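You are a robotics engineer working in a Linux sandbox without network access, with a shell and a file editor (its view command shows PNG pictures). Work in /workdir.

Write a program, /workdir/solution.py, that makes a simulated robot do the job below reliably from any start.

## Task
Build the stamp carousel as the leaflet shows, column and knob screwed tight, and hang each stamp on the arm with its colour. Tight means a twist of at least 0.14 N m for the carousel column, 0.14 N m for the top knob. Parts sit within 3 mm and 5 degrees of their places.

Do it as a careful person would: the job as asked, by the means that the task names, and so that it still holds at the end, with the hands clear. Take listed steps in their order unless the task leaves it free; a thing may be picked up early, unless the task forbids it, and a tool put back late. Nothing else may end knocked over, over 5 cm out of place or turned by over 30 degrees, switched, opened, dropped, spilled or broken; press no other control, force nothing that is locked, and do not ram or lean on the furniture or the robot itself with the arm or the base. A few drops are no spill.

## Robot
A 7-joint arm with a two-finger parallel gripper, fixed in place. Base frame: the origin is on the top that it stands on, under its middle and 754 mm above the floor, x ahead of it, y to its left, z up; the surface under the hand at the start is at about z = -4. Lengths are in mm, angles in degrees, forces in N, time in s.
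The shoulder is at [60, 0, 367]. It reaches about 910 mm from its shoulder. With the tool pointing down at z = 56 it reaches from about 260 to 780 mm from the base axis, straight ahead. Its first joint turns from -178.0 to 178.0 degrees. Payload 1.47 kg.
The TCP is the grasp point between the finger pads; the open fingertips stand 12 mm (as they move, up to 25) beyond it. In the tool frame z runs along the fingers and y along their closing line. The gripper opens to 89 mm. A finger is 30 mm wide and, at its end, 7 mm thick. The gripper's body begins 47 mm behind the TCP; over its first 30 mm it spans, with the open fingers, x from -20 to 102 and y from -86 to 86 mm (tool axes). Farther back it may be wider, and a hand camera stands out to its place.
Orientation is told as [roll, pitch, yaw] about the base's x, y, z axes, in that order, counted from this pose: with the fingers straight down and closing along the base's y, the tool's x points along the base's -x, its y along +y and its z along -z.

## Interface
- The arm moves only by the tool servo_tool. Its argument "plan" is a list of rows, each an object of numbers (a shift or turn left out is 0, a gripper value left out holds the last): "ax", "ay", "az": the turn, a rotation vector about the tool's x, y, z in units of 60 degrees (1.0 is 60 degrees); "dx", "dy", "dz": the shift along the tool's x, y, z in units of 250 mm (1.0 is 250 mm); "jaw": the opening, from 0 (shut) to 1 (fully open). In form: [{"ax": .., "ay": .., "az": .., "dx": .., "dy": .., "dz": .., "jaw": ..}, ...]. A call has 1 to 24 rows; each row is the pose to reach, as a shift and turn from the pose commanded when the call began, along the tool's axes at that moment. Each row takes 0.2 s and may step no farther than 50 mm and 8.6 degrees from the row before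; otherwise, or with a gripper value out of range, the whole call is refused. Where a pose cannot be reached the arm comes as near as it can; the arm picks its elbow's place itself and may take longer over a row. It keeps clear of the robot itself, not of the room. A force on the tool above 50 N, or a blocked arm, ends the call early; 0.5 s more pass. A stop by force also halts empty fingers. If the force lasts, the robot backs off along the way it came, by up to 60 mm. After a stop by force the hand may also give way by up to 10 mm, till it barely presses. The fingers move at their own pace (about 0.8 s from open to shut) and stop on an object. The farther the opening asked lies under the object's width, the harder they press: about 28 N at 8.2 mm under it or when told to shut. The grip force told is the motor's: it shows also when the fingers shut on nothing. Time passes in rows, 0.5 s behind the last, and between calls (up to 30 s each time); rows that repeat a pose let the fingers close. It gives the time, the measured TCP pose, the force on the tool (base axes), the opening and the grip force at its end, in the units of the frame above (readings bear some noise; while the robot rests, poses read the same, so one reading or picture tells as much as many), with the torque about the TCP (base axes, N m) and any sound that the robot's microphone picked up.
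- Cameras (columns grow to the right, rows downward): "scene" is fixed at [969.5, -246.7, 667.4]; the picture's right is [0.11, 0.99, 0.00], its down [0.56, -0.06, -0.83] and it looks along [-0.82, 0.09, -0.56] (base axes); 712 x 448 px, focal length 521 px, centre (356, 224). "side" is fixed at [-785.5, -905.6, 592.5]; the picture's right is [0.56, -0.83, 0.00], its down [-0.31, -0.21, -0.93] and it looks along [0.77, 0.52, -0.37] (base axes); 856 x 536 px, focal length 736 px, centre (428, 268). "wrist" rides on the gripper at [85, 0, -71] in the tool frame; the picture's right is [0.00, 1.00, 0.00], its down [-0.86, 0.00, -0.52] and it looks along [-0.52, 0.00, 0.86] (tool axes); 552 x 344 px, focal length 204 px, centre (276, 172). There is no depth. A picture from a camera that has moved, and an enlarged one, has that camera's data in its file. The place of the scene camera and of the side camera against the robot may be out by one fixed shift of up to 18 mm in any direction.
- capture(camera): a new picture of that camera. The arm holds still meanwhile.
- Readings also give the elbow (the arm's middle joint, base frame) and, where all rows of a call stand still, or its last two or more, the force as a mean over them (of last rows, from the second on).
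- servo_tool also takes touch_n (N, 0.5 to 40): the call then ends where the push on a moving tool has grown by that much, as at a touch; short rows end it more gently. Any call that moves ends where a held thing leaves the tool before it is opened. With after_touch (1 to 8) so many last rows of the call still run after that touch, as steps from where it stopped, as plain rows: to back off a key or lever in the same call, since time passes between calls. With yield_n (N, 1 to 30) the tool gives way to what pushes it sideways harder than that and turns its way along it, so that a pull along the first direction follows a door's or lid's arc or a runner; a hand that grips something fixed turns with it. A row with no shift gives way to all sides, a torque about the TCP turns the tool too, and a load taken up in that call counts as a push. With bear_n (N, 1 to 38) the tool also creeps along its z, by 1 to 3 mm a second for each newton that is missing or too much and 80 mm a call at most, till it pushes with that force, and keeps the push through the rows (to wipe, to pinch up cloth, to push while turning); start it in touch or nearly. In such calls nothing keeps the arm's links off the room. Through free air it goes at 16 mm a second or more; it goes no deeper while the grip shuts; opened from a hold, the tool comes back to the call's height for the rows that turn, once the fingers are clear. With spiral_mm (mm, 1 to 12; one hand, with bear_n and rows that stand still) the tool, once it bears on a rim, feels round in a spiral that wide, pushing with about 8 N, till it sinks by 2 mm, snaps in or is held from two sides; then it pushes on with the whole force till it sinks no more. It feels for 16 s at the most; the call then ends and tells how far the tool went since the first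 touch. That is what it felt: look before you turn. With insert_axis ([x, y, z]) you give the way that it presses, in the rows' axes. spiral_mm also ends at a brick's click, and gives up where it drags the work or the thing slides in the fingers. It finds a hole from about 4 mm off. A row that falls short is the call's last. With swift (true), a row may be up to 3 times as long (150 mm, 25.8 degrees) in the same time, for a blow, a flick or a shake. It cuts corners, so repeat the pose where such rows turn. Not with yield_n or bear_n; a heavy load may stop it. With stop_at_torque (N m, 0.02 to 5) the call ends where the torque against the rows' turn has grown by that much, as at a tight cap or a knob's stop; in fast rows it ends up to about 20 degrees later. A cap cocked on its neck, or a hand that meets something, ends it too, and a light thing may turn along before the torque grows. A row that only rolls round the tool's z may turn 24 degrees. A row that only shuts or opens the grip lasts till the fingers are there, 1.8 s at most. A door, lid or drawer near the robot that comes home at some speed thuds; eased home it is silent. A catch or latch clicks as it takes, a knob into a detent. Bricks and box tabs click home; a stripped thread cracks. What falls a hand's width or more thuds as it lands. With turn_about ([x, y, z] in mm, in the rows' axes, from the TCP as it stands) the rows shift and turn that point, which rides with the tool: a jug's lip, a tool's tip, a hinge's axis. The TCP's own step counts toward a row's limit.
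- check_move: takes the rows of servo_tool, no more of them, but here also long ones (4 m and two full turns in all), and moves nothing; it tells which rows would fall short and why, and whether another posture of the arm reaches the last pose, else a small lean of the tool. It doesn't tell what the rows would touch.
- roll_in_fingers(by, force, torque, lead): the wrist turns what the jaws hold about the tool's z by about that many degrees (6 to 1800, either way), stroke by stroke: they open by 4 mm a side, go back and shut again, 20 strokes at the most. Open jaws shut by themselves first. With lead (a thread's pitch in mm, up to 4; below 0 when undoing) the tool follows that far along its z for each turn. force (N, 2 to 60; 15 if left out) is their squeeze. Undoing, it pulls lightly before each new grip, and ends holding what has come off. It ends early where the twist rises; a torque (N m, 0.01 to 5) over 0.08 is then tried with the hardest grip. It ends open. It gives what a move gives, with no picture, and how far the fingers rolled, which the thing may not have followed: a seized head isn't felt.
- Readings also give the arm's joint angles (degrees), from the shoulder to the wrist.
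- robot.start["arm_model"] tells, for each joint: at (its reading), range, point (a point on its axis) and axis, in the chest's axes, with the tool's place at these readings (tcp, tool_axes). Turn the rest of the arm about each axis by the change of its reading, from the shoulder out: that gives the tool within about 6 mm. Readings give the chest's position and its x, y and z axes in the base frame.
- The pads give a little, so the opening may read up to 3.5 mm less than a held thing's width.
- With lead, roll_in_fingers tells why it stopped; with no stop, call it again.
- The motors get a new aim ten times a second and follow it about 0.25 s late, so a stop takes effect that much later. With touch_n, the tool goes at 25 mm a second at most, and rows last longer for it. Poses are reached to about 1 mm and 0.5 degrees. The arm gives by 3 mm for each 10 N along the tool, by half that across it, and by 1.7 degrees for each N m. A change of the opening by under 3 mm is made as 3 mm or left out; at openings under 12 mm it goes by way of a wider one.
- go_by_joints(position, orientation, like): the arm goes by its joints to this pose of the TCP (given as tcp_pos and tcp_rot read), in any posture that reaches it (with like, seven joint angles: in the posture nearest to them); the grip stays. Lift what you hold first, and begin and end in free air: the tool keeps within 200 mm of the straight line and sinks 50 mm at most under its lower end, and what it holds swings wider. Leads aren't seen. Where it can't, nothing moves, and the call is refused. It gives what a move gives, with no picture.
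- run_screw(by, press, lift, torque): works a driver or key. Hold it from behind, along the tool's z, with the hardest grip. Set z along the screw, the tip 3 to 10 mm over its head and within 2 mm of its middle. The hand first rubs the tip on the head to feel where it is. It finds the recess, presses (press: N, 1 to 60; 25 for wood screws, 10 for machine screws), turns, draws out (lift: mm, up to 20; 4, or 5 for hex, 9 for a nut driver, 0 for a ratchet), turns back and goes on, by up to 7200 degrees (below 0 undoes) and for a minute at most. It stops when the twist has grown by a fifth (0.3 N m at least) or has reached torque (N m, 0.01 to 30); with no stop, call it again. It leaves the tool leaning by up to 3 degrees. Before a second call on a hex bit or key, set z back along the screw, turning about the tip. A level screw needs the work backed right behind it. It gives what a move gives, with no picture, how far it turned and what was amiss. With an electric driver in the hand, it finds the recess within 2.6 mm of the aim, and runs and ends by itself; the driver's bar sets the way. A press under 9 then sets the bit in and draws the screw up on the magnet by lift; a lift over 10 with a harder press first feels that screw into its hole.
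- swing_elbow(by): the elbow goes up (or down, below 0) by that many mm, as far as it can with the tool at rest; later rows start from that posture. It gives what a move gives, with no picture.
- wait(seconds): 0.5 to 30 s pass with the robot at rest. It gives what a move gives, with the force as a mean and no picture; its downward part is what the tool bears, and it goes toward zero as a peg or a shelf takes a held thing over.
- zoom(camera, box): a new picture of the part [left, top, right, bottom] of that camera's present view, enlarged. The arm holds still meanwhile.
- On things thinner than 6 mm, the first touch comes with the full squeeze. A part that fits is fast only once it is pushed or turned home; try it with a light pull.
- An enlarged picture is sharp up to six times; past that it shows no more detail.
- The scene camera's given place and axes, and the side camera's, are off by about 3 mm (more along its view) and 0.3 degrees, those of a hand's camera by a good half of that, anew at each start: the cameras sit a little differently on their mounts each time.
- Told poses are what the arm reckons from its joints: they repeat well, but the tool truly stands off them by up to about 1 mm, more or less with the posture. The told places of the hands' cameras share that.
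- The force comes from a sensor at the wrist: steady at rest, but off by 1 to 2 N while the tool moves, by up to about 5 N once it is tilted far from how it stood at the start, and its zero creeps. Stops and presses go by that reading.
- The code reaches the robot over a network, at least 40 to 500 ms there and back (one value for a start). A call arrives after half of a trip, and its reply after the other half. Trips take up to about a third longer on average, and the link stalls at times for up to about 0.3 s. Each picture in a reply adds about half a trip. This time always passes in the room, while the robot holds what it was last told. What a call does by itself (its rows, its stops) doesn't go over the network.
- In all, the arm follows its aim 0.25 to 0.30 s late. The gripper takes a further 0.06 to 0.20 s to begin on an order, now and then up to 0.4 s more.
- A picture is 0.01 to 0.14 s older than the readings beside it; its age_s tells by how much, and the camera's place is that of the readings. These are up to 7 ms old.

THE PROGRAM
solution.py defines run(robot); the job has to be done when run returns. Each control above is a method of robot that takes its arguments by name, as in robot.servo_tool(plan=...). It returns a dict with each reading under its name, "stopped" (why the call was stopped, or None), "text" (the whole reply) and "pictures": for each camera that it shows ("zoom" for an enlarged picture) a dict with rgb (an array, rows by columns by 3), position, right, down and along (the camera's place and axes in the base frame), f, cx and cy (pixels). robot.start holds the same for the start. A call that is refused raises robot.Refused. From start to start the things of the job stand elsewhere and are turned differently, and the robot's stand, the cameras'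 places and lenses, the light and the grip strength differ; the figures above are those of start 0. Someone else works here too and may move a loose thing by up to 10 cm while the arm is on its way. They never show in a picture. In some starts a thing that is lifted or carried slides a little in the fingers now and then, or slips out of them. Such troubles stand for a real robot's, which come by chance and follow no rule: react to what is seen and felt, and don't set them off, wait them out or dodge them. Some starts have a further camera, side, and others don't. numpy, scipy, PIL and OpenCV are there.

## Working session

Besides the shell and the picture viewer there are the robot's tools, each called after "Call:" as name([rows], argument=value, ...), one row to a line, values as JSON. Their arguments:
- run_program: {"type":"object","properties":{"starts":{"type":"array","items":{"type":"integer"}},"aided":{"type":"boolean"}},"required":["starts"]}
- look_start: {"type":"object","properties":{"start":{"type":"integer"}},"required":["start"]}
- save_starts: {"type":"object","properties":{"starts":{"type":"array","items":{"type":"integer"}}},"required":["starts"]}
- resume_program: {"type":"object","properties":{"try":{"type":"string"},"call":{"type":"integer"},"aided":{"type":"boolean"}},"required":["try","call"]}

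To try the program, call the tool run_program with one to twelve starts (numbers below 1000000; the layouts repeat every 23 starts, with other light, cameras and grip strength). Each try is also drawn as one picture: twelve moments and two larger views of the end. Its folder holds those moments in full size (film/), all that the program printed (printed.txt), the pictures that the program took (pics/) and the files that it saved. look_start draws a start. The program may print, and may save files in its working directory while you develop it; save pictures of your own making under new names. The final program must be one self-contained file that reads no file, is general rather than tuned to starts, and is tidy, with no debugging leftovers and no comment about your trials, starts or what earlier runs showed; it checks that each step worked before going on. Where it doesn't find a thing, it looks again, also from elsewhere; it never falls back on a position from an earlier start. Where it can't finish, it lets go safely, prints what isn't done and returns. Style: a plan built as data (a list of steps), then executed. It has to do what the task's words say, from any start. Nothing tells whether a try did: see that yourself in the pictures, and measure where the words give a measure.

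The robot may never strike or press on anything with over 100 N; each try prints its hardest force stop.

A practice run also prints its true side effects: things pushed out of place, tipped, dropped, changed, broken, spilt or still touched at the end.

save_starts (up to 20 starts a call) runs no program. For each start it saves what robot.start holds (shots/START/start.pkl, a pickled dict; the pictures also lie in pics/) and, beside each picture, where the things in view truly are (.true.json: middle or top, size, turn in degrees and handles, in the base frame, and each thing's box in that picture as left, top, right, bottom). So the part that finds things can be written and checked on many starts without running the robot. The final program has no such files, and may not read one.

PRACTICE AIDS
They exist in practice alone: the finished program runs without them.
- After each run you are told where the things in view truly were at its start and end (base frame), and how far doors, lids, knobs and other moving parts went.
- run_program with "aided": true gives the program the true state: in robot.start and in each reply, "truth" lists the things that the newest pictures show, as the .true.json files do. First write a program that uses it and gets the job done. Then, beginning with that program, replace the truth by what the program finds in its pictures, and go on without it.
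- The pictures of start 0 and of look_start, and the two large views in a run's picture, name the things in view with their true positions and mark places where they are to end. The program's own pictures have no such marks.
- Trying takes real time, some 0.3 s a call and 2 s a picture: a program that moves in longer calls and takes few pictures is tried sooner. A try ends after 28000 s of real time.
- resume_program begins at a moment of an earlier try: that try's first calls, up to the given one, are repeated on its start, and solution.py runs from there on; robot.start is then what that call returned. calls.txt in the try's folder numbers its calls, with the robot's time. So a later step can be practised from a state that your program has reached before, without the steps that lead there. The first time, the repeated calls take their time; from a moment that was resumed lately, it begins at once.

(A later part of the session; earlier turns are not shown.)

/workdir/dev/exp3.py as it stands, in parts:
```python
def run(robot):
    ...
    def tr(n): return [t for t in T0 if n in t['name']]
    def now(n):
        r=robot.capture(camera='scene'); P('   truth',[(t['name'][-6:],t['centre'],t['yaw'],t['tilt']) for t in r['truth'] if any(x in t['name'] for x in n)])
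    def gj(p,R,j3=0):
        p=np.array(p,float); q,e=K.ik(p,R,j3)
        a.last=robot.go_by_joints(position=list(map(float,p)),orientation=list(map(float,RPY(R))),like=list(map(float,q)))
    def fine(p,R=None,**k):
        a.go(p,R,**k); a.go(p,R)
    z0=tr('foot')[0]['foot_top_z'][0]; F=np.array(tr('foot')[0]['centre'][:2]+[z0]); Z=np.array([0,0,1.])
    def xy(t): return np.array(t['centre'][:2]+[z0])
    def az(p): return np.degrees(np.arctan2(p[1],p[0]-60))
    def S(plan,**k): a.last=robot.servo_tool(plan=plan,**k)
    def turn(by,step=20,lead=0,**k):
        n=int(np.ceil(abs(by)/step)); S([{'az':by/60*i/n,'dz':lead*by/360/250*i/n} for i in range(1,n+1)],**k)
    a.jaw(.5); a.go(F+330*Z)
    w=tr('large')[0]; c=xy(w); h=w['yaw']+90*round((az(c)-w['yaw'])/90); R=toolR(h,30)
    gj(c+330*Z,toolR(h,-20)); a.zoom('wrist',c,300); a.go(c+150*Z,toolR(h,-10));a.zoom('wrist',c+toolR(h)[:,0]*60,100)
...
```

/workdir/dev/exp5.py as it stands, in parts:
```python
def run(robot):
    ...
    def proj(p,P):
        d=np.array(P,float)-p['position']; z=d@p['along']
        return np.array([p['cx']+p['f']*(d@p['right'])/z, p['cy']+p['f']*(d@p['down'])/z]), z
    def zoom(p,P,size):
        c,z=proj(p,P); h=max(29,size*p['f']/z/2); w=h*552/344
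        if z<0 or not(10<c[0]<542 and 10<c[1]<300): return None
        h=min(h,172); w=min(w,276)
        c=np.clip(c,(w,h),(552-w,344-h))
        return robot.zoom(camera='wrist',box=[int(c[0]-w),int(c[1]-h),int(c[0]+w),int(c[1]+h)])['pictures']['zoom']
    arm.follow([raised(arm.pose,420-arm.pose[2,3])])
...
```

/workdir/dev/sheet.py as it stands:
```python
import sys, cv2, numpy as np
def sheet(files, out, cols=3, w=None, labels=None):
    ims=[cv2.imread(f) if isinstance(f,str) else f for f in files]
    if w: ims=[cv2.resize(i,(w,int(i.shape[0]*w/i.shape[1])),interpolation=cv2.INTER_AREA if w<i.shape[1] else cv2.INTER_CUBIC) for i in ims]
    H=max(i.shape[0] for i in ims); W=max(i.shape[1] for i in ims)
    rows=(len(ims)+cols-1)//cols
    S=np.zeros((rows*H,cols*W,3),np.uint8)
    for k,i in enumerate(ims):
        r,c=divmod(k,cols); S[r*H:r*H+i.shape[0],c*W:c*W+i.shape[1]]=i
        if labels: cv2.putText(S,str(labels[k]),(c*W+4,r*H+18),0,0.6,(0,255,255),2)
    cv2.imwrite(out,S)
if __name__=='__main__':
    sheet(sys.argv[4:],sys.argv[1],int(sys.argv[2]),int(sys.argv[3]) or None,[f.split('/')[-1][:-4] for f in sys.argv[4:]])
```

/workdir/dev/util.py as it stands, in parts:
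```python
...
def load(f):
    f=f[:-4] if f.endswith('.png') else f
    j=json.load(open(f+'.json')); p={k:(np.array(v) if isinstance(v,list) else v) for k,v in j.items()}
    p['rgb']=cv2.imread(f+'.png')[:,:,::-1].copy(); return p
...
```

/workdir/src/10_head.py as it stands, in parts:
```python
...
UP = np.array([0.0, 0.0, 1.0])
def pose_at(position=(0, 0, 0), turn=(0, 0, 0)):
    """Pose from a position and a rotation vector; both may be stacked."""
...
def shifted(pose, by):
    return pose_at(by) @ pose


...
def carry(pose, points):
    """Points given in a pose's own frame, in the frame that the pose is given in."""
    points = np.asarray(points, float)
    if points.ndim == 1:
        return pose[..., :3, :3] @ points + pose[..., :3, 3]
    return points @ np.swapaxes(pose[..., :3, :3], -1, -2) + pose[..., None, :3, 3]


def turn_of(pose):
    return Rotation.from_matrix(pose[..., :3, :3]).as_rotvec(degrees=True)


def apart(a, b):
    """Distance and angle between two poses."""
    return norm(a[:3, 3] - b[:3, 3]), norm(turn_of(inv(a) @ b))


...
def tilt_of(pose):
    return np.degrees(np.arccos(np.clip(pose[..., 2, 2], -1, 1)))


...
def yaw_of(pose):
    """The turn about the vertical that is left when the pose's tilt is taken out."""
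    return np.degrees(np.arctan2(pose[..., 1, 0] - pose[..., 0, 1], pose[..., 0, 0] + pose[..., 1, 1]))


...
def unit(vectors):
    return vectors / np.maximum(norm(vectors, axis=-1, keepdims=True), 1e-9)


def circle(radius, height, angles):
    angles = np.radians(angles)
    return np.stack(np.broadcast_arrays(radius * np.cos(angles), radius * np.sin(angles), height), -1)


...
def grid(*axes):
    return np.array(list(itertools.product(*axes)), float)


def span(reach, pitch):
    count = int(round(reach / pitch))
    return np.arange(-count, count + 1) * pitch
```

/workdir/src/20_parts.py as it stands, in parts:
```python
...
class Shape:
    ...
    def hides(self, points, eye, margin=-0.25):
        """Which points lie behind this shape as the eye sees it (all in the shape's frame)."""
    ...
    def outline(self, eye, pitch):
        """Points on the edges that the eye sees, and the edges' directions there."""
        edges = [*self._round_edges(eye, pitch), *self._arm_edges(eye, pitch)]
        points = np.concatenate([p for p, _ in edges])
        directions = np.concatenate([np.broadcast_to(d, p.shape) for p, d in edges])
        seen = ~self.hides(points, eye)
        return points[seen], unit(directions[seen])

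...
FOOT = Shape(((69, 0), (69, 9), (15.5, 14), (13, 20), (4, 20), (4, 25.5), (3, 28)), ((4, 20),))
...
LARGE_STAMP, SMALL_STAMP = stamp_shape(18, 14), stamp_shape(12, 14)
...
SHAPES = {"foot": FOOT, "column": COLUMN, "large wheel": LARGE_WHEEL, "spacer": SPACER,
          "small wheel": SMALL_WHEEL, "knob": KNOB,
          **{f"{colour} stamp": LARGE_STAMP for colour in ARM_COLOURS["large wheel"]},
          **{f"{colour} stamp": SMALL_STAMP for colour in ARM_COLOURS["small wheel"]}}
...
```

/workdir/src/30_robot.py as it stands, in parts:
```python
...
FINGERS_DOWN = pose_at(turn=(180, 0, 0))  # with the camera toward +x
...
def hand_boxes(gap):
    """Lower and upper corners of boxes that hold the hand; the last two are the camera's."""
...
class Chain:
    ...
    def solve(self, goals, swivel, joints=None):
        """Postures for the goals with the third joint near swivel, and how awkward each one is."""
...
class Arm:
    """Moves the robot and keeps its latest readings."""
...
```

```bash
cd /workdir && cat runs/011_start3/log.txt | cut -c1-150 && cat > src/40_view.py <<'EOF'
# ---------------------------------------------------------------- pictures

# Colours as logarithms of their red, green and blue against those of the desk.
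COLOURS = {"red": (0.0, -1.2, -1.3), "blue": (-1.2, -0.8, 0.0), "green": (-1.2, -0.4, -0.9),
           "yellow": (0.1, -0.1, -1.4), "orange": (0.1, -0.5, -1.4), "purple": (-0.6, -1.1, -0.1),
           "teal": (-1.3, -0.3, -0.3), "white": (0.0, 0.0, 0.0)}
DARK = np.array([-1, -1, -1]) / 3
WOOD = np.array([1, 0, -1])


def camera_pose(picture):
    axes = np.c_[picture["right"], picture["down"], picture["along"]]
    return pose_at(picture["position"], turn_of(axes))


def sample(image, pixels):
    """The image's values at the pixels; zero outside of it."""
    places = pixels.reshape(len(pixels), -1, 2).astype(np.float32)
    return cv2.remap(image, places, None, cv2.INTER_LINEAR).reshape(pixels.shape[:-1] + image.shape[2:])


def colour_distance(seen, name):
    """How far a colour lies from a named one, whatever its brightness."""
    seen, named = seen - np.mean(seen), COLOURS[name] - np.mean(COLOURS[name])
    return norm(seen / max(norm(seen), 0.35) - named / max(norm(named), 0.35))


@dataclass
class Sighting:
    """Where a shape fits a picture, the share of its outline that shows, and the edges found."""

    pose: np.ndarray
    quality: float = 0
    points: np.ndarray = None
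    pixels: np.ndarray = None
    normals: np.ndarray = None

    def misses(self, view, pose):
        """How far from the edges, in pixels, the outline runs with the shape at that pose."""
        return np.sum((view.pixels(carry(pose, self.points)) - self.pixels) * self.normals, -1)


class View:
    """One picture of the hand camera."""

    def __init__(self, picture, correction, mount, gap):
        self.told = camera_pose(picture)
        self.camera, self.tool = self.told @ correction, self.told @ inv(mount)
        self.focal, self.centre = picture["f"], np.array([picture["cx"], picture["cy"]]) - 0.5
        self.image = picture["rgb"].astype(np.float32)
        self.free = np.zeros(self.image.shape[:2], np.float32)
        self.free[3:-3, 3:-3] = 1
        for box in hand_boxes(gap)[:9]:
            corners = self.pixels(carry(self.tool, grid(*box.T)))
            cv2.fillConvexPoly(self.free, cv2.convexHull(corners.round().astype(np.int32)), 0)

    @property
    def eye(self):
        return self.camera[:3, 3]

    def pixels(self, points):
        local = carry(inv(self.camera), points)
        return self.centre + self.focal * local[..., :2] / np.maximum(local[..., 2:], 1)

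    def scale(self, point):
        """Pixels to a millimetre at that point."""
        return self.focal / max(carry(inv(self.camera), point)[2], 1)

    def point_at(self, pixel, height):
        ray = self.camera[:3, :3] @ np.r_[(pixel - self.centre) / self.focal, 1]
        return self.eye + ray * (height - self.eye[2]) / ray[2]

    def shows(self, points, others=()):
        """Which points are in the picture and not behind the hand or the other parts."""
        seen = sample(self.free, self.pixels(points)) > 0.99
        for part in others:
            local = inv(part.pose)
            seen &= ~part.shape.hides(carry(local, points), carry(local, self.eye), margin=1)
        return seen

    def slopes(self, blur):
        """The picture's gradient, as products xx, xy and yy summed over the colours."""
        smooth = cv2.GaussianBlur(self.image, (0, 0), blur)
        x, y = cv2.Sobel(smooth, -1, 1, 0, scale=blur / 8), cv2.Sobel(smooth, -1, 0, 1, scale=blur / 8)
        return np.dstack([np.mean(product, 2) for product in (x * x, x * y, y * y)])

    def edges(self, shape, pose, others, pitch):
        """The visible outline: points in the shape's frame, their pixels, and normals in the picture."""
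        points, directions = shape.outline(carry(inv(pose), self.eye), pitch)
        seen = self.shows(carry(pose, points), others)
        pixels = self.pixels(carry(pose, points[seen]))
        along = unit(self.pixels(carry(pose, (points + 0.1 * directions)[seen])) - pixels)
        return points[seen], pixels, along[:, ::-1] * (1, -1), seen.mean()

    @staticmethod
    def across(slopes, normals):
        """Squared gradient along the normals, and how much it looks like an edge there (-1 to 1)."""
        x, y = normals.T
        square = np.sum(slopes * np.c_[x * x, 2 * x * y, y * y][:, None], 2)
        total = slopes[..., 0] + slopes[..., 2]
        return np.maximum(square, 0), (2 * square - total) / (total + 12)

    def match(self, shape, poses, reach, others=()):
        """The one of the poses, shifted sideways by up to reach, whose outline shows best."""
        cell = max(1, self.scale(carry(poses[0], shape.middle)))
        slopes, best, best_score = self.slopes(cell * 0.8), poses[0], 0
        shifts = cell * grid(span(reach, 1), span(reach, 1))
        for pose in poses:
            _, pixels, normals, share = self.edges(shape, pose, others, 4)
            if share > 0.3:
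                scores = self.across(sample(slopes, pixels[:, None] + shifts), normals)[1].mean(0) * share ** 0.25
                if scores.max() > best_score:
                    middle = carry(pose, shape.middle)
                    goal = self.point_at(self.pixels(middle) + shifts[scores.argmax()], middle[2])
                    best, best_score = shifted(pose, goal - middle), scores.max()
        return best

    def fit(self, shape, pose, play, others=(), frame=None):
        """Draws the outline onto the picture's edges.

        play tells how far the shape is apt to be off, along and about the axes of the frame.
        """
        frame = pose_at(pose[:3, 3]) if frame is None else frame
        scale, slopes = self.scale(carry(pose, shape.middle)), self.slopes(1)
        tolerance = np.hypot(0.5, 0.25 * scale)

        def moved(steps):
            return frame @ pose_at((steps * play)[..., :3], (steps * play)[..., 3:]) @ inv(frame) @ pose

        step = np.zeros(6)
        for reach in (2.5, 1.8, 1.2, 0.8, 0.8):
            points, pixels, normals, share = self.edges(shape, moved(step), others, 2)
            if share < 0.2:
                return Sighting(pose)
            offsets = span(reach * scale + 1.5, 0.5)
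            square, likeness = self.across(sample(slopes, pixels[:, None] + offsets[:, None] * normals[:, None]), normals)
            low, mid, high = np.sqrt(square[:, :-2]), np.sqrt(square[:, 1:-1]), np.sqrt(square[:, 2:])
            merit = (mid >= low) * (mid > high) * (likeness[:, 1:-1] > 0.2) * mid ** 0.5
            pick = np.arange(len(points)), np.argmax(merit * np.exp(-(offsets[1:-1] / offsets[-1]) ** 2), 1)
            found = merit[pick] > 0
            peak = offsets[1:-1][pick[1]] + 0.25 * (high - low)[pick] / np.maximum(2 * mid - low - high, 1e-6)[pick]
            sighting = Sighting(pose, 0, points[found], (pixels + peak[:, None] * normals)[found], normals[found])
            for _ in range(4):
                misses = sighting.misses(self, moved(step + np.r_[np.zeros((1, 6)), np.eye(6)] / 100)) / tolerance
                jacobian, weights = (misses[1:] - misses[0]) * 100, 0.25 / (1 + (0.8 * misses[0] / reach) ** 2)
                step -= np.linalg.solve(jacobian * weights @ jacobian.T + np.eye(6), jacobian @ (weights * misses[0]) + step)
        sighting.pose = moved(step)
        sighting.quality = np.sum(abs(sighting.misses(self, sighting.pose)) < 2 * tolerance) / len(points)
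        return sighting

    @cached_property
    def tones(self):
        return np.log(self.image + 12)

    def tone_at(self, points, others=()):
        seen = self.shows(points, others)
        return np.median(sample(self.tones, self.pixels(points[seen])), 0) if seen.any() else None

    def spots(self, tone, height, radii):
        """Places at that height with a patch of that tone and size, the clearest first."""
        cell = 3
        across = span(750, cell)
        places = np.dstack(np.broadcast_arrays(self.eye[0] + across[:, None], self.eye[1] + across, height))
        pixels = self.pixels(places)
        plan = cv2.GaussianBlur(sample(self.tones @ tone.astype(np.float32), pixels), (0, 0), 0.7)
        inner, outer = (cv2.getStructuringElement(cv2.MORPH_ELLIPSE, (2 * (r // cell) + 1,) * 2) for r in radii)
        contrast = cv2.erode(cv2.morphologyEx(plan, cv2.MORPH_TOPHAT, outer), inner)
        contrast = cv2.GaussianBlur(contrast, (0, 0), 1) * sample(self.free, pixels)
        peaks = (contrast == cv2.dilate(contrast, outer)) & (contrast > 0.15)
        return places[peaks][np.argsort(-contrast[peaks])], -np.sort(-contrast[peaks])


EOF
cat > dev/v.py <<'EOF'
import sys,glob,pickle,time
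sys.path.insert(0,'/workdir/dev')
from sheet import sheet
import numpy as np
np.set_printoptions(precision=2,suppress=True,linewidth=170)
exec(compile(''.join(open(f).read() for f in sorted(glob.glob('/workdir/src/*.py'))),'sol','exec'))
RUNS={int(f.split('start')[1].split('/')[0]):f for f in sorted(glob.glob('/workdir/runs/011_start*/views.pkl'))}
def data(i):
    out,tr,st=pickle.load(open(RUNS[i],'rb'))
    class R: start=st
    mount=inv(Arm(R).pose)@camera_pose(st['pictures']['wrist'])
    return out,tr,st,mount
def shape_of(t):
    n=t['name']
    if 'stamp' in n: return LARGE_STAMP if t['size'][0]>30 else SMALL_STAMP
    for k in SHAPES:
        if k in n: return SHAPES[k]
def pose_of(t):
    return pose_at(t['centre'][:2]+[t['foot_top_z'][0]],t['yaw']*UP)
def draw(view,shape,pose,s=None,others=(),up=1,crop=None):
    im=cv2.resize(view.image.astype(np.uint8)[:,:,::-1],None,fx=up,fy=up,interpolation=cv2.INTER_CUBIC).copy()
    _,px,n,sh=view.edges(shape,pose,others,2)
    for p in px: cv2.circle(im,tuple(((p+.5)*up-.5).round().astype(int).tolist()),0 if up<2 else 1,(0,0,255),-1)
    if s is not None and s.pixels is not None:
        for p in s.pixels: cv2.circle(im,tuple(((p+.5)*up-.5).round().astype(int).tolist()),0 if up<2 else 1,(0,255,0),-1)
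    if crop and len(px):
        lo=np.maximum((px.min(0)-crop)*up,0).astype(int); hi=((px.max(0)+crop)*up).astype(int); im=im[lo[1]:hi[1],lo[0]:hi[0]]
    return im
EOF
cat > dev/t_cal.py <<'EOF'
from v import *
CAL={}
def calib(vs,ss,pose,scale=False):
    def res(x):
        C=pose_at(x[:3]*2,x[3:6]*0.2); P=shifted(pose,x[6:9]*20)
        if scale: P=P@np.diag([1+x[9]*.1,1+x[9]*.1,1,1])
        r=[x]
        for v,s in zip(vs,ss):
            v.camera=v.told@C; r.append(s.misses(v,P))
        return np.concatenate(r)
    o=least_squares(res,np.zeros(10),loss='soft_l1')
    return o.x[:3]*2,o.x[3:6]*.2,pose[:3,3]+o.x[6:9]*20,o.x[9]*.1*138,np.median(abs(o.fun))
for i in sorted(RUNS):
    out,tr,st,mount=data(i)
    cal=[o for o in out if o[0]=='cal' and o[2] is not None]; t=cal[0][3]; P=pose_of(t)
    vs=[View(o[2],np.eye(4),mount,88.8) for o in cal]
    ss=[v.fit(FOOT,v.match(FOOT,[P],10),np.array([5,5,5,.2,.2,.01])) for v in vs]
    print(i,P[:3,3],len(vs),np.array([s.quality for s in ss]))
    for nm,sl,sc in (('all+s',slice(0,16),True),('all',slice(0,16),False),('450/310',slice(0,8),False),('310/200',slice(4,12),False),('200/130',slice(8,16),False)):
        r=calib(vs[sl],ss[sl],P,sc); print('   %8s'%nm,r[0],r[1],r[2]-P[:3,3],'%.2f %.2f'%r[3:])
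        if nm=='all': CAL[i]=pose_at(r[0],r[1])
    if i==0: sheet([draw(v,FOOT,s.pose,s) for v,s in list(zip([View(o[2],np.eye(4),mount,88.8) for o in cal],ss))[1::3]],'a.png',3)
pickle.dump(CAL,open('cal.pkl','wb'))
EOF
cd dev && time python3 t_cal.py
```

```text
-105 [[-105.  -27.    0.  131.   -0.   56.    0.]] [0.00017163] True [-101.9  -27.1   -2.8  130.7   -1.5   56.5    1.2] 5.1
-70 [[-70. -27.   0. 131.  -0.  56.   0.]] [0.00017163] True [-68.4 -27.2  -1.4 131.   -0.8  56.1   0.4] 12.7
-35 [[-35. -27.   0. 131.  -0.  56.   0.]] [0.00017163] True [-3.480e+01 -2.730e+01 -1.000e-01  1.309e+02 -4.000e-01  5.630e+01
 -1.000e-01] 22.5
0 [[  0. -27.   0. 131.  -0.  56.   0.]] [0.00017163] True [-2.00e-01 -2.73e+01 -1.00e-01  1.31e+02  4.00e-01  5.62e+01 -5.00e-01] 28.8
35 [[ 35. -27.   0. 131.  -0.  56.   0.]] [0.00017163] True [ 35.6 -27.3  -0.4 130.9  -0.6  56.5   0.3] 32.8
70 [[ 70. -27.   0. 131.  -0.  56.   0.]] [0.00017163] True [ 71.5 -27.3  -1.2 131.1  -1.   56.1   1. ] 39.7
False
450 [ 71.5 -27.3  -1.2 131.1  -1.   56.1   1. ]
450 [ 53.1 -27.9  13.7 130.6   9.1  56.9  82.9]
450 [ 34.2 -31.6  28.4 130.1  20.2  59.3 164.2]
450 [  9.6 -42.   44.1 128.3  37.4  67.7 175.5]
True
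310 [-22.2 -47.2 -22.8 155.6 -17.2  70.4 151.5]
310 [ -0.5 -57.4 -39.1 154.3 -32.6  78.4  76.7]
310 [ 19.  -73.6 -48.5 151.8 -45.8  92.9   1.7]
310 [ 35.  -91.3 -50.1 149.5 -54.5 110.1 -75.9]
True
200 [ 25.2 -94.6 -70.2 161.1 -72.6 100.7 -79. ]
200 [ 20.6 -83.2 -69.5 161.8 -68.3  89.8   7.9]
200 [ 15.  -69.7 -66.7 162.8 -62.   77.4  92.8]
200 [  3.  -52.2 -57.8 165.1 -49.8  61.  172.6]
True
130 [  5.3 -26.7 -67.3 168.3 -49.5  33.2 168.4]
130 [ 14.1 -41.  -78.9 166.4 -64.5  45.2  88.2]
130 [ 17.4 -54.2 -83.1 165.4 -73.1  57.1   3.6]
130 [ 19.2 -63.7 -84.6 164.8 -77.5  66.2 -84.1]
0 [ 224. -161.   -4.] 12 [0.98 0.98 0.98 0.94 0.95 0.98 0.99 0.99 0.91 0.91 0.9  0.9 ]
      all+s [-0.27  1.33 -4.07] [ 0.16  0.28 -0.41] [-0.17  0.87  4.01] -0.38 0.33
        all [-0.49  1.03 -4.29] [ 0.13  0.36 -0.53] [-0.18  0.88  3.41] 0.00 0.34
    450/310 [-2.75 -3.64  4.09] [ 0.17  1.1  -1.72] [-0.33  1.02 -6.23] 0.00 0.19
    310/200 [  5.21   6.34 -13.04] [ 0.09 -1.56  2.53] [-0.06  0.66 14.08] 0.00 0.24
    200/130 [ 0.74  0.14 -0.44] [ 0.49 -0.03 -0.01] [ 0.04  0.57 -1.02] 0.00 0.21
1 [ 230. -197.   -1.] 16 [0.94 0.98 0.96 0.99 0.98 0.96 1.   0.94 0.95 0.99 0.99 0.98 0.98 0.95 0.98 0.98]
      all+s [ 0.37 -0.4  -0.03] [-0.19 -0.03  0.06] [-0.78 -0.64  2.55] -0.40 0.22
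        all [ 0.36 -0.76 -0.24] [-0.2  -0.03  0.06] [-0.79 -0.64  1.21] 0.00 0.22
    450/310 [ 0.03 -0.76 -0.14] [-0.2   0.03  0.03] [-0.81 -0.63  1.09] 0.00 0.24
    310/200 [ 2.3   1.69 -0.42] [ 0.04 -0.22 -0.05] [-0.8  -0.66  2.23] 0.00 0.22
    200/130 [-0.49  3.71  1.67] [0.39 0.06 0.14] [-0.76 -0.64  0.74] 0.00 0.19
2 [269. -98.  -2.] 12 [0.98 0.99 0.98 0.94 0.95 1.   0.99 0.98 0.91 0.91 0.91 0.9 ]
      all+s [ 1.05 -3.35 -0.08] [0.02 0.08 0.2 ] [ 0.54  0.09 -0.43] -0.14 0.22
        all [ 1.07 -3.5  -0.1 ] [0.01 0.07 0.21] [ 0.54  0.09 -0.72] 0.00 0.22
    450/310 [ 1.28 -1.31 -3.18] [0.05 0.04 0.19] [0.58 0.09 2.9 ] 0.00 0.23
    310/200 [ 0.57 -5.17  2.28] [-0.04  0.21  0.08] [ 0.47  0.08 -3.5 ] 0.00 0.22
    200/130 [ 1.15 -2.21  0.19] [0.38 0.07 0.02] [ 0.45  0.08 -1.07] 0.00 0.22
3 [ 229. -193.    0.] 12 [0.97 0.96 0.99 0.91 0.92 0.99 0.98 0.97 0.89 0.9  0.9  0.89]
      all+s [ 1.12  0.28 -2.19] [ 0.28  0.03 -0.1 ] [0.43 0.2  1.09] -0.24 0.20
        all [ 1.11  0.17 -2.46] [ 0.26  0.03 -0.11] [0.43 0.2  0.89] 0.00 0.20
    450/310 [ 0.89 -0.48 -1.29] [ 0.27  0.07 -0.1 ] [ 0.45  0.19 -0.58] 0.00 0.18
    310/200 [ 1.41 -0.3  -1.55] [ 0.27 -0.04 -0.12] [ 0.42  0.2  -0.13] 0.00 0.21
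    200/130 [ 1.32  0.29 -0.36] [ 0.6  -0.02 -0.05] [ 0.4   0.24 -1.44] 0.00 0.22
4 [ 277. -259.   -1.] 16 [0.96 0.99 0.96 0.98 0.99 0.98 0.99 0.97 0.96 0.98 0.99 1.   0.94 0.92 0.91 0.9 ]
      all+s [ 1.03  1.2  -3.08] [ 0.03 -0.02  0.06] [-0.52  0.33  2.7 ] -0.23 0.30
        all [ 1.03  1.   -3.18] [ 0.01 -0.02  0.06] [-0.52  0.33  2.26] 0.00 0.30
    450/310 [ 0.91  4.27 -8.  ] [ 0.05  0.05 -0.08] [-0.59  0.21  7.73] 0.00 0.28
    310/200 [ 1.58  0.45 -3.1 ] [-0.06 -0.11  0.09] [-0.54  0.35  2.02] 0.00 0.31
    200/130 [  0.56   5.87 -10.31] [0.13 0.06 0.22] [-0.42  0.48 10.72] 0.00 0.28
5 [440. -70.  -6.] 16 [0.98 0.98 0.99 0.99 0.99 0.99 0.96 0.98 0.98 0.96 0.98 0.99 0.92 0.92 0.91 0.92]
      all+s [ 1.23 -0.21 -0.49] [ 0.15  0.06 -0.09] [-0.68  0.64  2.39] -0.18 0.29
        all [ 1.23 -0.34 -0.61] [ 0.13  0.06 -0.09] [-0.68  0.64  2.1 ] 0.00 0.30
    450/310 [ 1.29 -0.97  0.4 ] [ 0.14  0.04 -0.05] [-0.83  0.64  0.7 ] 0.00 0.28
    310/200 [ 1.44  1.03 -2.82] [ 0.14 -0.04  0.1 ] [-0.66  0.63  4.65] 0.00 0.22
    200/130 [ 1.91  0.42 -1.53] [ 0.17 -0.15  0.17] [-0.52  0.64  3.26] 0.00 0.22
6 [ 293. -125.   -9.] 16 [0.97 0.98 0.98 0.97 0.98 0.99 0.98 0.95 0.97 0.99 0.99 0.98 0.93 0.92 0.91 0.92]
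      all+s [ 0.01 -1.17 -1.46] [0.01 0.01 0.22] [-0.07  0.74  1.83] -0.13 0.62
        all [ 0.03 -1.26 -1.56] [0.   0.   0.23] [-0.07  0.74  1.63] 0.00 0.61
    450/310 [  9.71 -51.27  84.64] [ 0.12 -2.97  4.79] [  0.29   0.97 -96.32] 0.00 0.37
    310/200 [-1.26 -7.35  7.89] [-0.07  0.38 -0.22] [-0.33  0.87 -9.52] 0.00 0.30
    200/130 [ -0.3   11.72 -22.79] [0.03 0.   0.51] [-0.3   0.43 26.51] 0.00 0.36
7 [298. -76.  -9.] 16 [0.96 0.98 0.97 0.98 0.98 0.96 0.98 0.93 0.96 0.98 0.98 0.98 0.9  0.92 0.91 0.9 ]
      all+s [ 5.95 -0.03  1.2 ] [ 0.14 -1.93  3.13] [ 1.89 -0.81  0.25] 0.25 0.30
        all [4.21 0.01 1.1 ] [ 0.15 -1.32  2.12] [ 1.9  -0.77  0.54] 0.00 0.29
    450/310 [ 4.72  2.42 -2.31] [ 0.18 -1.34  2.  ] [ 2.01 -0.82  4.73] 0.00 0.26
    310/200 [ 0.58  1.86 -2.32] [ 0.14 -0.04  0.02] [ 1.87 -0.62  4.24] 0.00 0.21
    200/130 [-0.11  0.14  0.77] [0.17 0.1  0.  ] [ 1.77 -0.65  0.59] 0.00 0.25
8 [330. 111.  -4.] 16 [0.98 0.97 0.98 0.97 0.98 0.98 0.98 0.96 0.96 0.99 0.99 0.96 0.89 0.91 0.9  0.89]
      all+s [ 10.13 -20.44  37.64] [ 0.11 -2.9   4.32] [  0.98  -0.23 -37.89] 0.39 0.62
        all [  7.49 -19.6   35.84] [ 0.11 -1.97  2.77] [  0.97  -0.19 -35.79] 0.00 0.61
    450/310 [  2.57 -59.46 102.24] [ 0.18 -0.27  0.06] [   1.08   -0.71 -113.99] 0.00 0.37
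    310/200 [ 2.6   1.69 -0.18] [ 0.07 -0.21 -0.19] [1.02 0.01 5.56] 0.00 0.36
    200/130 [  2.52 -17.63  30.17] [-0.1  -0.24  0.02] [  0.81   0.34 -29.93] 0.00 0.30
9 [ 436. -194.   -1.] 16 [0.98 0.95 0.87 1.   0.99 0.88 0.96 1.   1.   0.98 0.87 0.98 0.92 0.85 0.94 0.92]
      all+s [ -0.05  28.05 -46.13] [-0.16 -0.08  0.04] [ 0.02  1.29 53.79] -0.24 0.34
        all [ -0.04  27.46 -45.61] [-0.18 -0.09  0.05] [ 0.02  1.29 52.61] 0.00 0.35
    450/310 [-0.27  0.    0.6 ] [-0.12 -0.05  0.03] [ 0.1   1.47 -1.55] 0.00 0.33
    310/200 [-0.24  5.17 -9.6 ] [-0.25 -0.02 -0.08] [ 0.04  1.22 10.33] 0.00 0.24
    200/130 [ 0.46  0.6  -0.92] [-0.13 -0.29  0.43] [-0.09  0.94  0.46] 0.00 0.32
12 [ 224. -160.   -5.] 12 [0.96 0.99 0.98 0.95 0.96 0.99 0.99 0.99 0.91 0.91 0.93 0.91]
      all+s [ 2.68 -9.14 10.74] [ 0.07 -0.12  0.4 ] [ -0.03  -0.61 -13.51] -0.13 0.22
        all [ 2.76 -9.22 10.62] [ 0.06 -0.14  0.44] [ -0.03  -0.61 -13.66] 0.00 0.22
    450/310 [ 2.42 -2.38 -0.42] [0.08 0.01 0.14] [-0.   -0.7  -0.78] 0.00 0.20
    310/200 [ 2.04 -6.66  6.2 ] [0.04 0.08 0.14] [-0.04 -0.53 -8.51] 0.00 0.19
    200/130 [ 1.98 -0.47 -0.96] [0.5  0.11 0.06] [-0.1  -0.44 -0.12] 0.00 0.18
14 [274. -86.  -1.] 13 [0.   0.99 0.98 0.98 0.97 0.97 0.98 0.98 0.99 0.92 0.92 0.92 0.91]Traceback (most recent call last):
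  File "/workdir/dev/t_cal.py", line 20, in <module>
    r=calib(vs[sl],ss[sl],P,sc); print('   %8s'%nm,r[0],r[1],r[2]-P[:3,3],'%.2f %.2f'%r[3:])
  File "/workdir/dev/t_cal.py", line 11, in calib
    o=least_squares(res,np.zeros(10),loss='soft_l1')
    return func(*args, **kwargs)
    vector_fun = VectorFunction(
        fun_wrapped,
    ...<6 lines>...
        workers=workers
    )
    self._update_fun()
    ~~~~~~~~~~~~~~~~^^
    self.f = self.fun_wrapped(xp_copy(self.x))
             ~~~~~~~~~~~~~~~~^^^^^^^^^^^^^^^^^
    return np.atleast_1d(self.fun(x))
                         ~~~~~~~~^^^
    return self.f(x, *self.args, **self.kwargs)
           ~~~~~~^^^^^^^^^^^^^^^^^^^^^^^^^^^^^^
  File "/workdir/dev/t_cal.py", line 9, in res
    v.camera=v.told@C; r.append(s.misses(v,P))
                                ~~~~~~~~^^^^^
  File "sol", line 496, in misses
  File "sol", line 55, in carry
ValueError: matmul: Input operand 0 does not have enough dimensions (has 0, gufunc core with signature (n?,k),(k,m?)->(n?,m?) requires 1)

real	0m9.136s
user	0m12.898s
sys	0m0.267s
```

```bash
cd /workdir/dev && cat > t_cal.py <<'EOF'
from v import *
CAL={}
def calib(tools,eye,seen):
    # seen: foot centre in tool frame minus eye
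    def res(x):
        C=pose_at([x[0]*2,x[1]*2,0],x[2:5]*0.2)
        P=np.array([carry(inv(t),x[6:9]) for t in tools])
        d=eye+carry(C,seen*(1+x[5]*0.002))-P; u=unit(seen)
        al=np.sum(d*u,1,keepdims=True)
        return np.r_[x[:6],((d-al*u)/0.2+al*u/(0.2+0.001*norm(seen,axis=1,keepdims=True))).ravel()]
    o=least_squares(res,np.r_[np.zeros(6),carry(tools[0],eye+seen[0])],loss='soft_l1'); x=o.x
    return pose_at(eye)@pose_at([x[0]*2,x[1]*2,0],x[2:5]*0.2)@pose_at(-eye),x,np.sqrt(np.mean(o.fun[6:]**2))
for i in sorted(RUNS):
    out,tr,st,mount=data(i)
    cal=[o for o in out if o[0]=='cal' and o[2] is not None and tilt_of(o[1])>178]; t=cal[0][3]; P=pose_of(t)
    vs=[View(o[2],np.eye(4),mount,88.8) for o in cal]
    ss=[v.fit(FOOT,v.match(FOOT,[P],10),np.array([5,5,5,.1,.1,.01])) for v in vs]
    print(i,P[:3,3],len(vs))
    eye=mount[:3,3]; tools=np.array([v.tool for v in vs]); seen=np.array([carry(inv(v.tool),s.pose[:3,3])-eye for v,s in zip(vs,ss)]); h=tools[:,2,3]
    if i in(5,6,7):
        for v,s,o in zip(vs,ss,cal): print('      ',v.tool[:3,3],s.pose[:3,3]-P[:3,3],apart(v.tool,o[1]))
    for nm,sl in (('all',h>0),('450/310',h>300),('310/200',(h>150)&(h<400)),('310/130',(h<150)|(abs(h-310)<20)),('200/130',h<250)):
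        C,x,e=calib(tools[sl],eye,seen[sl]); print('   %8s'%nm,x[:6],x[6:]-P[:3,3],'%.2f'%e,[ (carry(C,[0,0,z])-[0,0,z])[:2] for z in (25,200)])
        if nm=='all': CAL[i]=inv(mount)@C@mount
pickle.dump(CAL,open('cal.pkl','wb'))
EOF
time python3 t_cal.py | sed 's/array//g; s/np.float64//g'
```

```text
0 [ 224. -161.   -4.] 12
        all [ 0.62  0.22 -0.15  0.64 -0.1  -0.7 ] [-0.2   0.89 -0.38] 0.91 [([1.45, 0.51]), ([1.84, 0.6 ])]
    450/310 [ 0.8   0.24 -0.15  0.48 -0.03 -0.06] [-0.32  1.16 -0.97] 0.27 [([1.76, 0.54]), ([2.05, 0.64])]
    310/200 [ 0.65  0.11 -0.31  0.65 -0.18 -0.32] [-0.29  1.03 -0.7 ] 0.56 [([1.52, 0.37]), ([1.91, 0.56])]
    310/130 [ 0.67  0.23 -0.15  0.57 -0.08 -0.68] [-0.15  0.9  -0.38] 1.03 [([1.53, 0.54]), ([1.88, 0.63])]
    200/130 [ 0.83  0.36  0.11  0.24  0.07 -0.18] [-0.13  0.75 -0.46] 0.75 [([1.74, 0.66]), ([1.88, 0.59])]
1 [ 230. -197.   -1.] 16
        all [ 0.3   0.08 -0.12 -0.92 -0.   -0.17] [-0.79 -0.64  1.42] 0.49 [([0.28, 0.19]), ([-0.28,  0.26])]
    450/310 [ 0.3   0.08 -0.12 -0.92 -0.   -0.17] [-0.79 -0.64  1.42] 0.49 [([0.28, 0.19]), ([-0.28,  0.26])]
    310/200 [-0.26  0.07 -0.05 -0.21 -0.01  0.02] [-0.66 -0.65  0.97] 0.12 [([-0.6 ,  0.15]), ([-0.73,  0.18])]Traceback (most recent call last):
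  File "/workdir/dev/t_cal.py", line 23, in <module>
    C,x,e=calib(tools[sl],eye,seen[sl]); print('   %8s'%nm,x[:6],x[6:]-P[:3,3],'%.2f'%e,[ (carry(C,[0,0,z])-[0,0,z])[:2] for z in (25,200)])
          ~~~~~^^^^^^^^^^^^^^^^^^^^^^^^
  File "/workdir/dev/t_cal.py", line 11, in calib
    o=least_squares(res,np.r_[np.zeros(6),carry(tools[0],eye+seen[0])],loss='soft_l1'); x=o.x
                                                ~~~~~^^^
IndexError: index 0 is out of bounds for axis 0 with size 0

real	0m1.533s
user	0m1.471s
sys	0m0.244s
```

```bash
cd /workdir/dev && tail -20 ../runs/011_start1/log.txt | cut -c1-120; tail -42 ../runs/011_start1/calls.txt | grep servo | cut -c1-260 | head -8; sed -i 's/        C,x,e=calib/        if sl.sum()<6: continue\n        C,x,e=calib/' t_cal.py; python3 t_cal.py | sed 's/array//g; s/np.float64//g; s/\([0-9]\.[0-9][0-9]\)[0-9]*/\1/g' | tail -n +11
```

```text
True
450 [ -45.5  -42.3   -2.4  132.3   -1.6   89.8 -132.9]
450 [-62.  -42.9   8.1 132.2   5.3  90.4 -51.9]
450 [-60.3 -42.6   7.  132.2   4.7  90.4  39.3]
450 [-60.6 -42.8   7.1 132.3   4.8  90.3 129. ]
False
310 [-58.4 -44.    6.1 138.2   4.3  85.6 129.7]
310 [-53.2 -43.5   2.6 138.2   1.8  85.4  42.5]
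310 [-50.3 -43.5   0.8 138.3   0.4  85.3 -45.9]
310 [ -49.7  -43.6    0.4  138.4    0.2   85.2 -135.6]
False
200 [ -51.7  -43.9    1.8  140.6    1.2   83.2 -136.4]
200 [-57.2 -44.    5.6 140.5   3.7  83.5 -49.2]
200 [-57.6 -44.    5.7 140.5   4.1  83.5  40.4]
200 [-56.5 -44.1   4.9 140.7   3.5  83.3 131.2]
False
130 [-56.4 -44.4   5.  142.8   3.6  81.4 130.8]
130 [-54.8 -44.1   3.9 142.7   2.8  81.5  41.7]
130 [-54.8 -44.1   3.9 142.7   2.8  81.5  41.9]
130 [-52.  -44.    2.  142.7   1.4  81.4 -46.6]
50 46.4 s servo_tool
53 49.2 s servo_tool
56 51.6 s servo_tool
59 54.5 s servo_tool
62 57.2 s servo_tool
65 60.1 s servo_tool
68 62.3 s servo_tool
71 65.1 s servo_tool
    310/200 [ 1.36  0.55 -0.63  0.29 -0.05 -0.2 ] [0.58 0.09 0.99] 0.53 [([2.81, 1.33]), ([2.99, 1.71])]
    310/130 [ 1.5   0.42 -0.83  0.06 -0.04 -0.34] [0.56 0.09 1.17] 0.55 [([3.01, 1.13]), ([3.05, 1.64])]
    200/130 [ 1.58  0.38 -0.97 -0.15 -0.06 -0.21] [0.47 0.08 1.18] 0.56 [([3.11, 1.1 ]), ([3.02, 1.69])]
3 [ 229. -193.    0.] 12
        all [ 0.56  0.61  0.12  1.23 -0.1  -0.43] [ 0.43  0.21 -0.91] 0.38 [([1.54, 1.2 ]), ([2.29, 1.13])]
    310/200 [ 0.63  0.49 -0.07  1.18 -0.09 -0.11] [ 0.45  0.19 -1.15] 0.33 [([1.65, 1.03]), ([2.37, 1.08])]
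    310/130 [ 0.57  0.64  0.14  1.23 -0.09 -0.41] [ 0.42  0.22 -0.89] 0.37 [([1.54, 1.25]), ([2.29, 1.16])]
    200/130 [ 0.71  0.68  0.3   0.91 -0.09 -0.2 ] [ 0.43  0.21 -0.89] 0.40 [([1.72, 1.29]), ([2.27, 1.11])]
4 [ 277. -259.   -1.] 16
        all [ 0.34  0.45 -0.11  0.09 -0.05 -0.67] [-0.54  0.32 -0.62] 0.87 [([0.71, 0.96]), ([0.76, 1.03])]
    450/310 [ 0.25  0.4  -0.16  0.2  -0.07 -0.42] [-0.61  0.21 -0.92] 0.69 [([0.58, 0.88]), ([0.69, 0.97])]
    310/200 [ 0.56  0.63  0.16 -0.2  -0.06 -0.26] [-0.55  0.35 -0.76] 0.94 [([1.06, 1.22]), ([0.93, 1.12])]
    310/130 [ 0.31  0.39 -0.19  0.16 -0.09 -0.33] [-0.45  0.32 -0.81] 0.77 [([0.67, 0.86]), ([0.77, 0.98])]
    200/130 [ 0.24  0.22 -0.71  0.42 -0.01 -0.03] [-0.48  0.44 -0.98] 0.78 [([0.63, 0.69]), ([0.88, 1.12])]
5 [440. -70.  -6.] 16
       [439.85 -69.4  450.09] [-1.17 -1.95  1.5 ] ((0.32), (0.13))
       [439.93 -69.4  449.71] [-3.32  0.74  1.67] ((0.02), (0.14))
       [440.15 -69.37 449.7 ] [-0.72  2.87  1.51] ((1.08), (0.12))
       [440.31 -69.42 450.69] [1.33 0.71 1.76] ((0.80), (0.11))
       [439.41 -70.06 310.26] [1.35 0.37 1.88] ((0.32), (0.11))
       [440.13 -70.2  310.58] [-0.24  2.67  2.19] ((0.92), (0.22))
       [439.87 -70.04 310.05] [-3.02  0.87  1.85] ((0.27), (0.26))
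       [439.9  -69.74 310.06] [-0.87 -1.21  1.91] ((0.32), (0.19))
       [440.2  -70.32 200.41] [-1.1  -1.26  2.08] ((0.66), (0.06))
       [440.15 -70.06 199.9 ] [-2.32  1.06  2.07] ((0.67), (0.24))
       [439.89 -70.37 199.89] [-0.35  2.39  1.96] ((0.61), (0.22))
       [440.21 -69.91 200.42] [1.29 0.1  1.93] ((0.29), (0.23))
       [439.66 -70.55 130.02] [1.31 0.08 2.02] ((0.27), (0.13))
       [439.69 -70.3  130.29] [0.02 2.44 2.21] ((0.44), (0.14))
       [439.62 -70.61 130.05] [-2.07  1.34  2.28] ((0.33), (0.16))
       [440.07 -70.13 130.12] [-0.92 -1.04  2.04] ((0.23), (0.21))
        all [ 0.29  0.69 -0.01  0.64 -0.09 -0.54] [-0.67  0.63  2.13] 0.72 [([0.78, 1.4 ]), ([1.17, 1.41])]
    450/310 [ 0.34  0.68 -0.04  0.61 -0.09 -0.33] [-0.84  0.62  1.93] 0.68 [([0.89, 1.4 ]), ([1.26, 1.42])]
    310/200 [ 0.37  0.59 -0.17  0.55 -0.05 -0.05] [-0.66  0.63  1.85] 0.49 [([0.93, 1.26]), ([1.26, 1.36])]
    310/130 [ 0.35  0.7   0.    0.52 -0.09 -0.21] [-0.55  0.71  2.04] 0.59 [([0.88, 1.42]), ([1.2 , 1.42])]
    200/130 [ 0.41  0.72  0.05  0.4  -0.05 -0.16] [-0.53  0.63  2.03] 0.47 [([0.95, 1.44]), ([1.2 , 1.41])]
6 [ 293. -125.   -9.] 16
       [ 293.36 -124.93  449.81] [ 0.66 -1.    0.82] ((0.57), (0.06))
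       [ 292.64 -125.11  449.93] [-1.67  1.25  0.72] ((0.68), (0.12))
       [ 292.61 -124.95  449.66] [0.65 3.03 0.75] ((0.74), (0.11))
       [ 293.38 -124.31  449.7 ] [2.74 0.96 0.61] ((0.38), (0.16))
       [ 292.3  -125.15  310.5 ] [2.28 0.84 1.09] ((0.55), (0.07))
       [ 292.63 -125.66  309.92] [-0.12  2.78  0.91] ((0.48), (0.31))
       [ 292.6  -126.31  310.31] [-2.19  0.99  0.85] ((0.82), (0.32))
       [ 293.05 -126.2   310.  ] [-0.79 -0.44  0.65] ((0.23), (0.36))
       [ 292.8  -123.96  200.46] [-0.24 -1.03  0.91] ((0.28), (0.21))
       [ 292.18 -123.97  200.16] [-2.5   0.43  0.82] ((0.42), (0.31))
       [ 292.27 -123.96  199.97] [-0.63  2.5   0.85] ((0.54), (0.29))
       [ 292.49 -123.64  200.21] [1.71 0.92 0.88] ((0.41), (0.09))
       [ 293.25 -124.54  130.45] [1.86 0.45 1.13] ((0.26), (0.16))
       [ 292.84 -125.31  129.88] [-0.87  1.93  1.  ] ((0.48), (0.30))
       [ 292.99 -125.55  130.22] [-2.33 -0.53  1.23] ((0.70), (0.18))
       [ 293.45 -125.3   130.  ] [ 0.26 -1.34  1.  ] ((0.72), (0.25))
        all [ 0.91 -0.14 -0.66  0.02  0.05 -0.43] [-0.18  0.73  1.2 ] 1.88 [([ 1.82, -0.07]), ([1.83, 0.33])]
    450/310 [ 0.67  0.32 -0.07  0.32  0.05 -0.21] [0.34 1.03 0.91] 1.56 [([1.45, 0.64]), ([1.65, 0.68])]
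    310/200 [ 0.98 -0.25 -0.91 -0.13 -0.   -0.15] [-0.33  0.8   1.01] 1.18 [([ 1.92, -0.2 ]), ([1.84, 0.35])]
    310/130 [ 1.02 -0.42 -1.19 -0.17  0.09 -0.37] [-0.28  0.62  1.26] 1.76 [([ 1.98, -0.48]), ([1.88, 0.25])]
    200/130 [ 0.96 -0.36 -1.06  0.    0.08 -0.36] [-0.35  0.47  1.14] 1.14 [([ 1.92, -0.39]), ([1.92, 0.25])]
7 [298. -76.  -9.] 16
       [297.94 -75.69 449.93] [ 2.46 -1.75  1.62] ((0.19), (0.11))
       [298.65 -75.48 449.29] [ 1.37 -1.13  1.  ] ((0.61), (0.16))
       [298.22 -76.2  449.29] [ 1.81 -0.03  1.15] ((0.45), (0.29))
       [298.24 -76.15 449.7 ] [ 3.08 -0.6   1.59] ((0.20), (0.32))
       [296.91 -75.75 310.34] [ 2.58 -0.76  1.91] ((0.46), (0.11))
       [297.71 -75.83 310.77] [ 2.07 -0.1   1.74] ((0.50), (0.22))
       [297.44 -75.64 310.01] [ 1.07 -0.64  1.15] ((0.70), (0.34))
       [297.17 -75.57 310.52] [ 1.83 -1.12  1.47] ((0.14), (0.35))
       [298.15 -76.37 200.05] [ 1.42 -1.01  1.5 ] ((0.37), (0.21))
       [298.57 -76.55 200.03] [ 1.35 -0.55  1.32] ((0.52), (0.42))
       [298.4  -76.37 200.02] [ 2.1  -0.25  1.59] ((0.57), (0.27))
       [297.95 -76.38 200.  ] [ 2.34 -0.81  1.89] ((0.14), (0.43))
       [297.65 -75.91 130.25] [ 1.99 -0.78  1.8 ] ((0.33), (0.17))
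       [298.24 -76.06 130.4 ] [ 1.89 -0.4   1.47] ((0.76), (0.16))
       [298.3  -75.97 129.71] [ 1.42 -0.56  1.1 ] ((0.84), (0.23))
       [297.58 -76.3  130.13] [ 1.4  -0.95  1.76] ((0.53), (0.36))
        all [-0.14  0.26  0.14  0.6   0.09 -0.13] [ 1.92 -0.69  1.43] 0.78 [([-0.09,  0.44]), ([0.28, 0.35])]
    450/310 [-0.09  0.44  0.4   0.55  0.01 -0.09] [ 2.07 -0.77  1.38] 0.71 [([0.01, 0.74]), ([0.35, 0.5 ])]
    310/200 [-0.08  0.21  0.04  0.48 -0.01  0.05] [ 1.88 -0.63  1.38] 0.49 [([0.01, 0.41]), ([0.31, 0.39])]
    310/130 [-0.1   0.08 -0.17  0.52  0.02  0.05] [ 1.82 -0.65  1.37] 0.55 [([-0.02,  0.2 ]), ([0.3 , 0.31])]
    200/130 [-0.03 -0.   -0.41  0.33  0.    0.04] [ 1.77 -0.66  1.44] 0.52 [([0.06, 0.13]), ([0.26, 0.38])]
8 [330. 111.  -4.] 16
        all [-0.64  1.14  1.05  0.32 -0.02 -0.38] [ 1.05 -0.03  4.9 ] 1.87 [([-1.18,  1.93]), ([-0.98,  1.29])]
    450/310 [-0.98  1.16  1.06  0.83 -0.11  0.04] [ 1.13 -0.61  4.34] 1.42 [([-1.69,  1.99]), ([-1.18,  1.34])]
    310/200 [-0.58  1.19  1.19  0.25 -0.11  0.03] [1.06 0.01 4.57] 1.20 [([-1.08,  2.01]), ([-0.93,  1.29])]
    310/130 [-0.37  1.16  1.18 -0.08 -0.11 -0.27] [1.04 0.22 4.96] 1.50 [([-0.77,  1.96]), ([-0.82,  1.24])]
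    200/130 [-0.13  1.04  0.81 -0.87 -0.08 -0.28] [0.86 0.38 5.2 ] 0.84 [([-0.55,  1.83]), ([-1.08,  1.33])]
9 [ 436. -194.   -1.] 16
        all [ 0.04 -0.15  0.14 -0.94  0.05 -0.75] [ 0.02  1.2  -0.33] 1.11 [([-0.23, -0.36]), ([-0.8 , -0.44])]
    450/310 [-0.17 -0.2   0.07 -0.6   0.04 -0.22] [ 0.11  1.46 -0.95] 0.63 [([-0.55, -0.43]), ([-0.91, -0.47])]
    310/200 [ 0.19 -0.13  0.18 -1.16  0.   -0.37] [ 0.04  1.21 -0.52] 0.51 [([-0.  , -0.33]), ([-0.71, -0.44])]
    310/130 [ 0.07 -0.14  0.15 -1.    0.06 -0.63] [-0.09  1.05 -0.35] 0.98 [([-0.2 , -0.36]), ([-0.81, -0.45])]
    200/130 [-0.06 -0.2  -0.01 -0.57  0.08 -0.24] [-0.1   0.93 -0.63] 0.77 [([-0.31, -0.43]), ([-0.66, -0.42])]
12 [ 224. -160.   -5.] 12
        all [ 1.21  1.09 -0.44  0.23 -0.04 -0.29] [-0.04 -0.63  0.41] 0.54 [([2.5 , 2.33]), ([2.64, 2.6 ])]
    310/200 [ 1.14  1.11 -0.38  0.35 -0.09 -0.14] [-0.   -0.71  0.25] 0.43 [([2.4 , 2.38]), ([2.62, 2.62])]
    310/130 [ 1.22  1.07 -0.44  0.23 -0.05 -0.28] [-0.07 -0.63  0.41] 0.61 [([2.52, 2.31]), ([2.66, 2.58])]
    200/130 [ 1.29  1.02 -0.59  0.06 -0.08 -0.22] [-0.04 -0.53  0.42] 0.41 [([2.6 , 2.25]), ([2.63, 2.61])]
14 [274. -86.  -1.] 12
        all [-0.96  0.13  0.26  0.01 -0.14 -0.61] [-1.36  0.49  0.75] 0.94 [([-1.91,  0.21]), ([-1.9 ,  0.05])]
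    310/200 [-0.84  0.1   0.23 -0.11 -0.14 -0.19] [-1.43  0.58  0.43] 0.84 [([-1.72,  0.17]), ([-1.78,  0.03])]
    310/130 [-0.97  0.13  0.2   0.02 -0.08 -0.6 ] [-1.4   0.45  0.76] 1.07 [([-1.92,  0.2 ]), ([-1.91,  0.08])]
    200/130 [-0.89  0.14  0.26 -0.12 -0.04 -0.18] [-1.25  0.41  0.63] 0.67 [([-1.81,  0.21]), ([-1.89,  0.05])]
```

```bash
cd /workdir/dev && cat > t1.py <<'EOF'
from v import *
out,tr,st,mount=data(1)
for o in out:
    if o[0]=='cal': print(o[1][:3,3],tilt_of(o[1]),yaw_of(o[1]@FINGERS_DOWN))
print(mount)
ims=[]
for i in (5,8):
    out,tr,st,mount=data(i)
    c=[o for o in out if o[0]=='cal']
    ims+= [c[13][2]['rgb'][:,:,::-1],c[9][2]['rgb'][:,:,::-1]]
sheet(ims,'a.png',2,900)
EOF
python3 t1.py; grep -n "" ../runs/011_start1/calls.txt | sed -n 42,60p; cat ../runs/011_start1/printed.txt
```

```text
[ 230.5 -197.8  449.9] 179.7763932930691 85.70017453314675
[ 230.1 -196.6  449.7] 179.77639329306422 -3.999825466853289
[ 230.2 -196.7  449.6] 179.85857867966493 -94.39991273349311
[ 229.9 -196.9  450. ] 179.90000000000344 175.70000000000002
[ 229.6 -196.6  418.3] 179.9000000000071 175.9
[ 229.5 -196.8  417.8] 179.85857867966234 -93.8999127334931
[ 229.9 -196.5  417.7] 179.85857867966493 -3.79991273349312
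[ 229.8 -196.7  417.6] 179.90000000001075 86.1
[ 230.2 -197.1  404.9] 179.90000000001075 85.80000000000001
[ 230.  -197.2  404.6] 179.79999999999654 -4.400000000000014
[ 229.7 -197.1  404.5] 179.80000000000203 -94.4
[ 229.7 -197.3  404.5] 179.89999999998886 175.4
[ 229.5 -196.8  392.1] 179.89999999999253 175.8
[ 229.7 -196.8  392. ] 179.7999999999984 -94.10000000000001
[ 229.7 -196.8  392. ] 179.80000000000203 -94.4
[ 229.9 -196.7  392. ] 179.85857867966493 -4.200087266506905
[[  0.    -0.86  -0.52  85.  ]
 [  1.     0.    -0.    -0.9 ]
 [  0.    -0.52   0.86 -70.6 ]
 [  0.     0.     0.     1.  ]]
42:42 35.5 s zoom
43:43 36.0 s zoom
44:44 40.1 s go_by_joints
45:45 40.5 s capture
46:46 41.0 s zoom
47:47 43.7 s servo_tool
48:48 44.0 s capture
49:49 44.5 s zoom
50:50 46.4 s servo_tool
51:51 46.8 s capture
52:52 47.3 s zoom
53:53 49.2 s servo_tool
54:54 49.6 s capture
55:55 50.1 s zoom
56:56 51.6 s servo_tool
57:57 52.0 s capture
58:58 52.5 s zoom
59:59 54.5 s servo_tool
60:60 54.8 s capture
```

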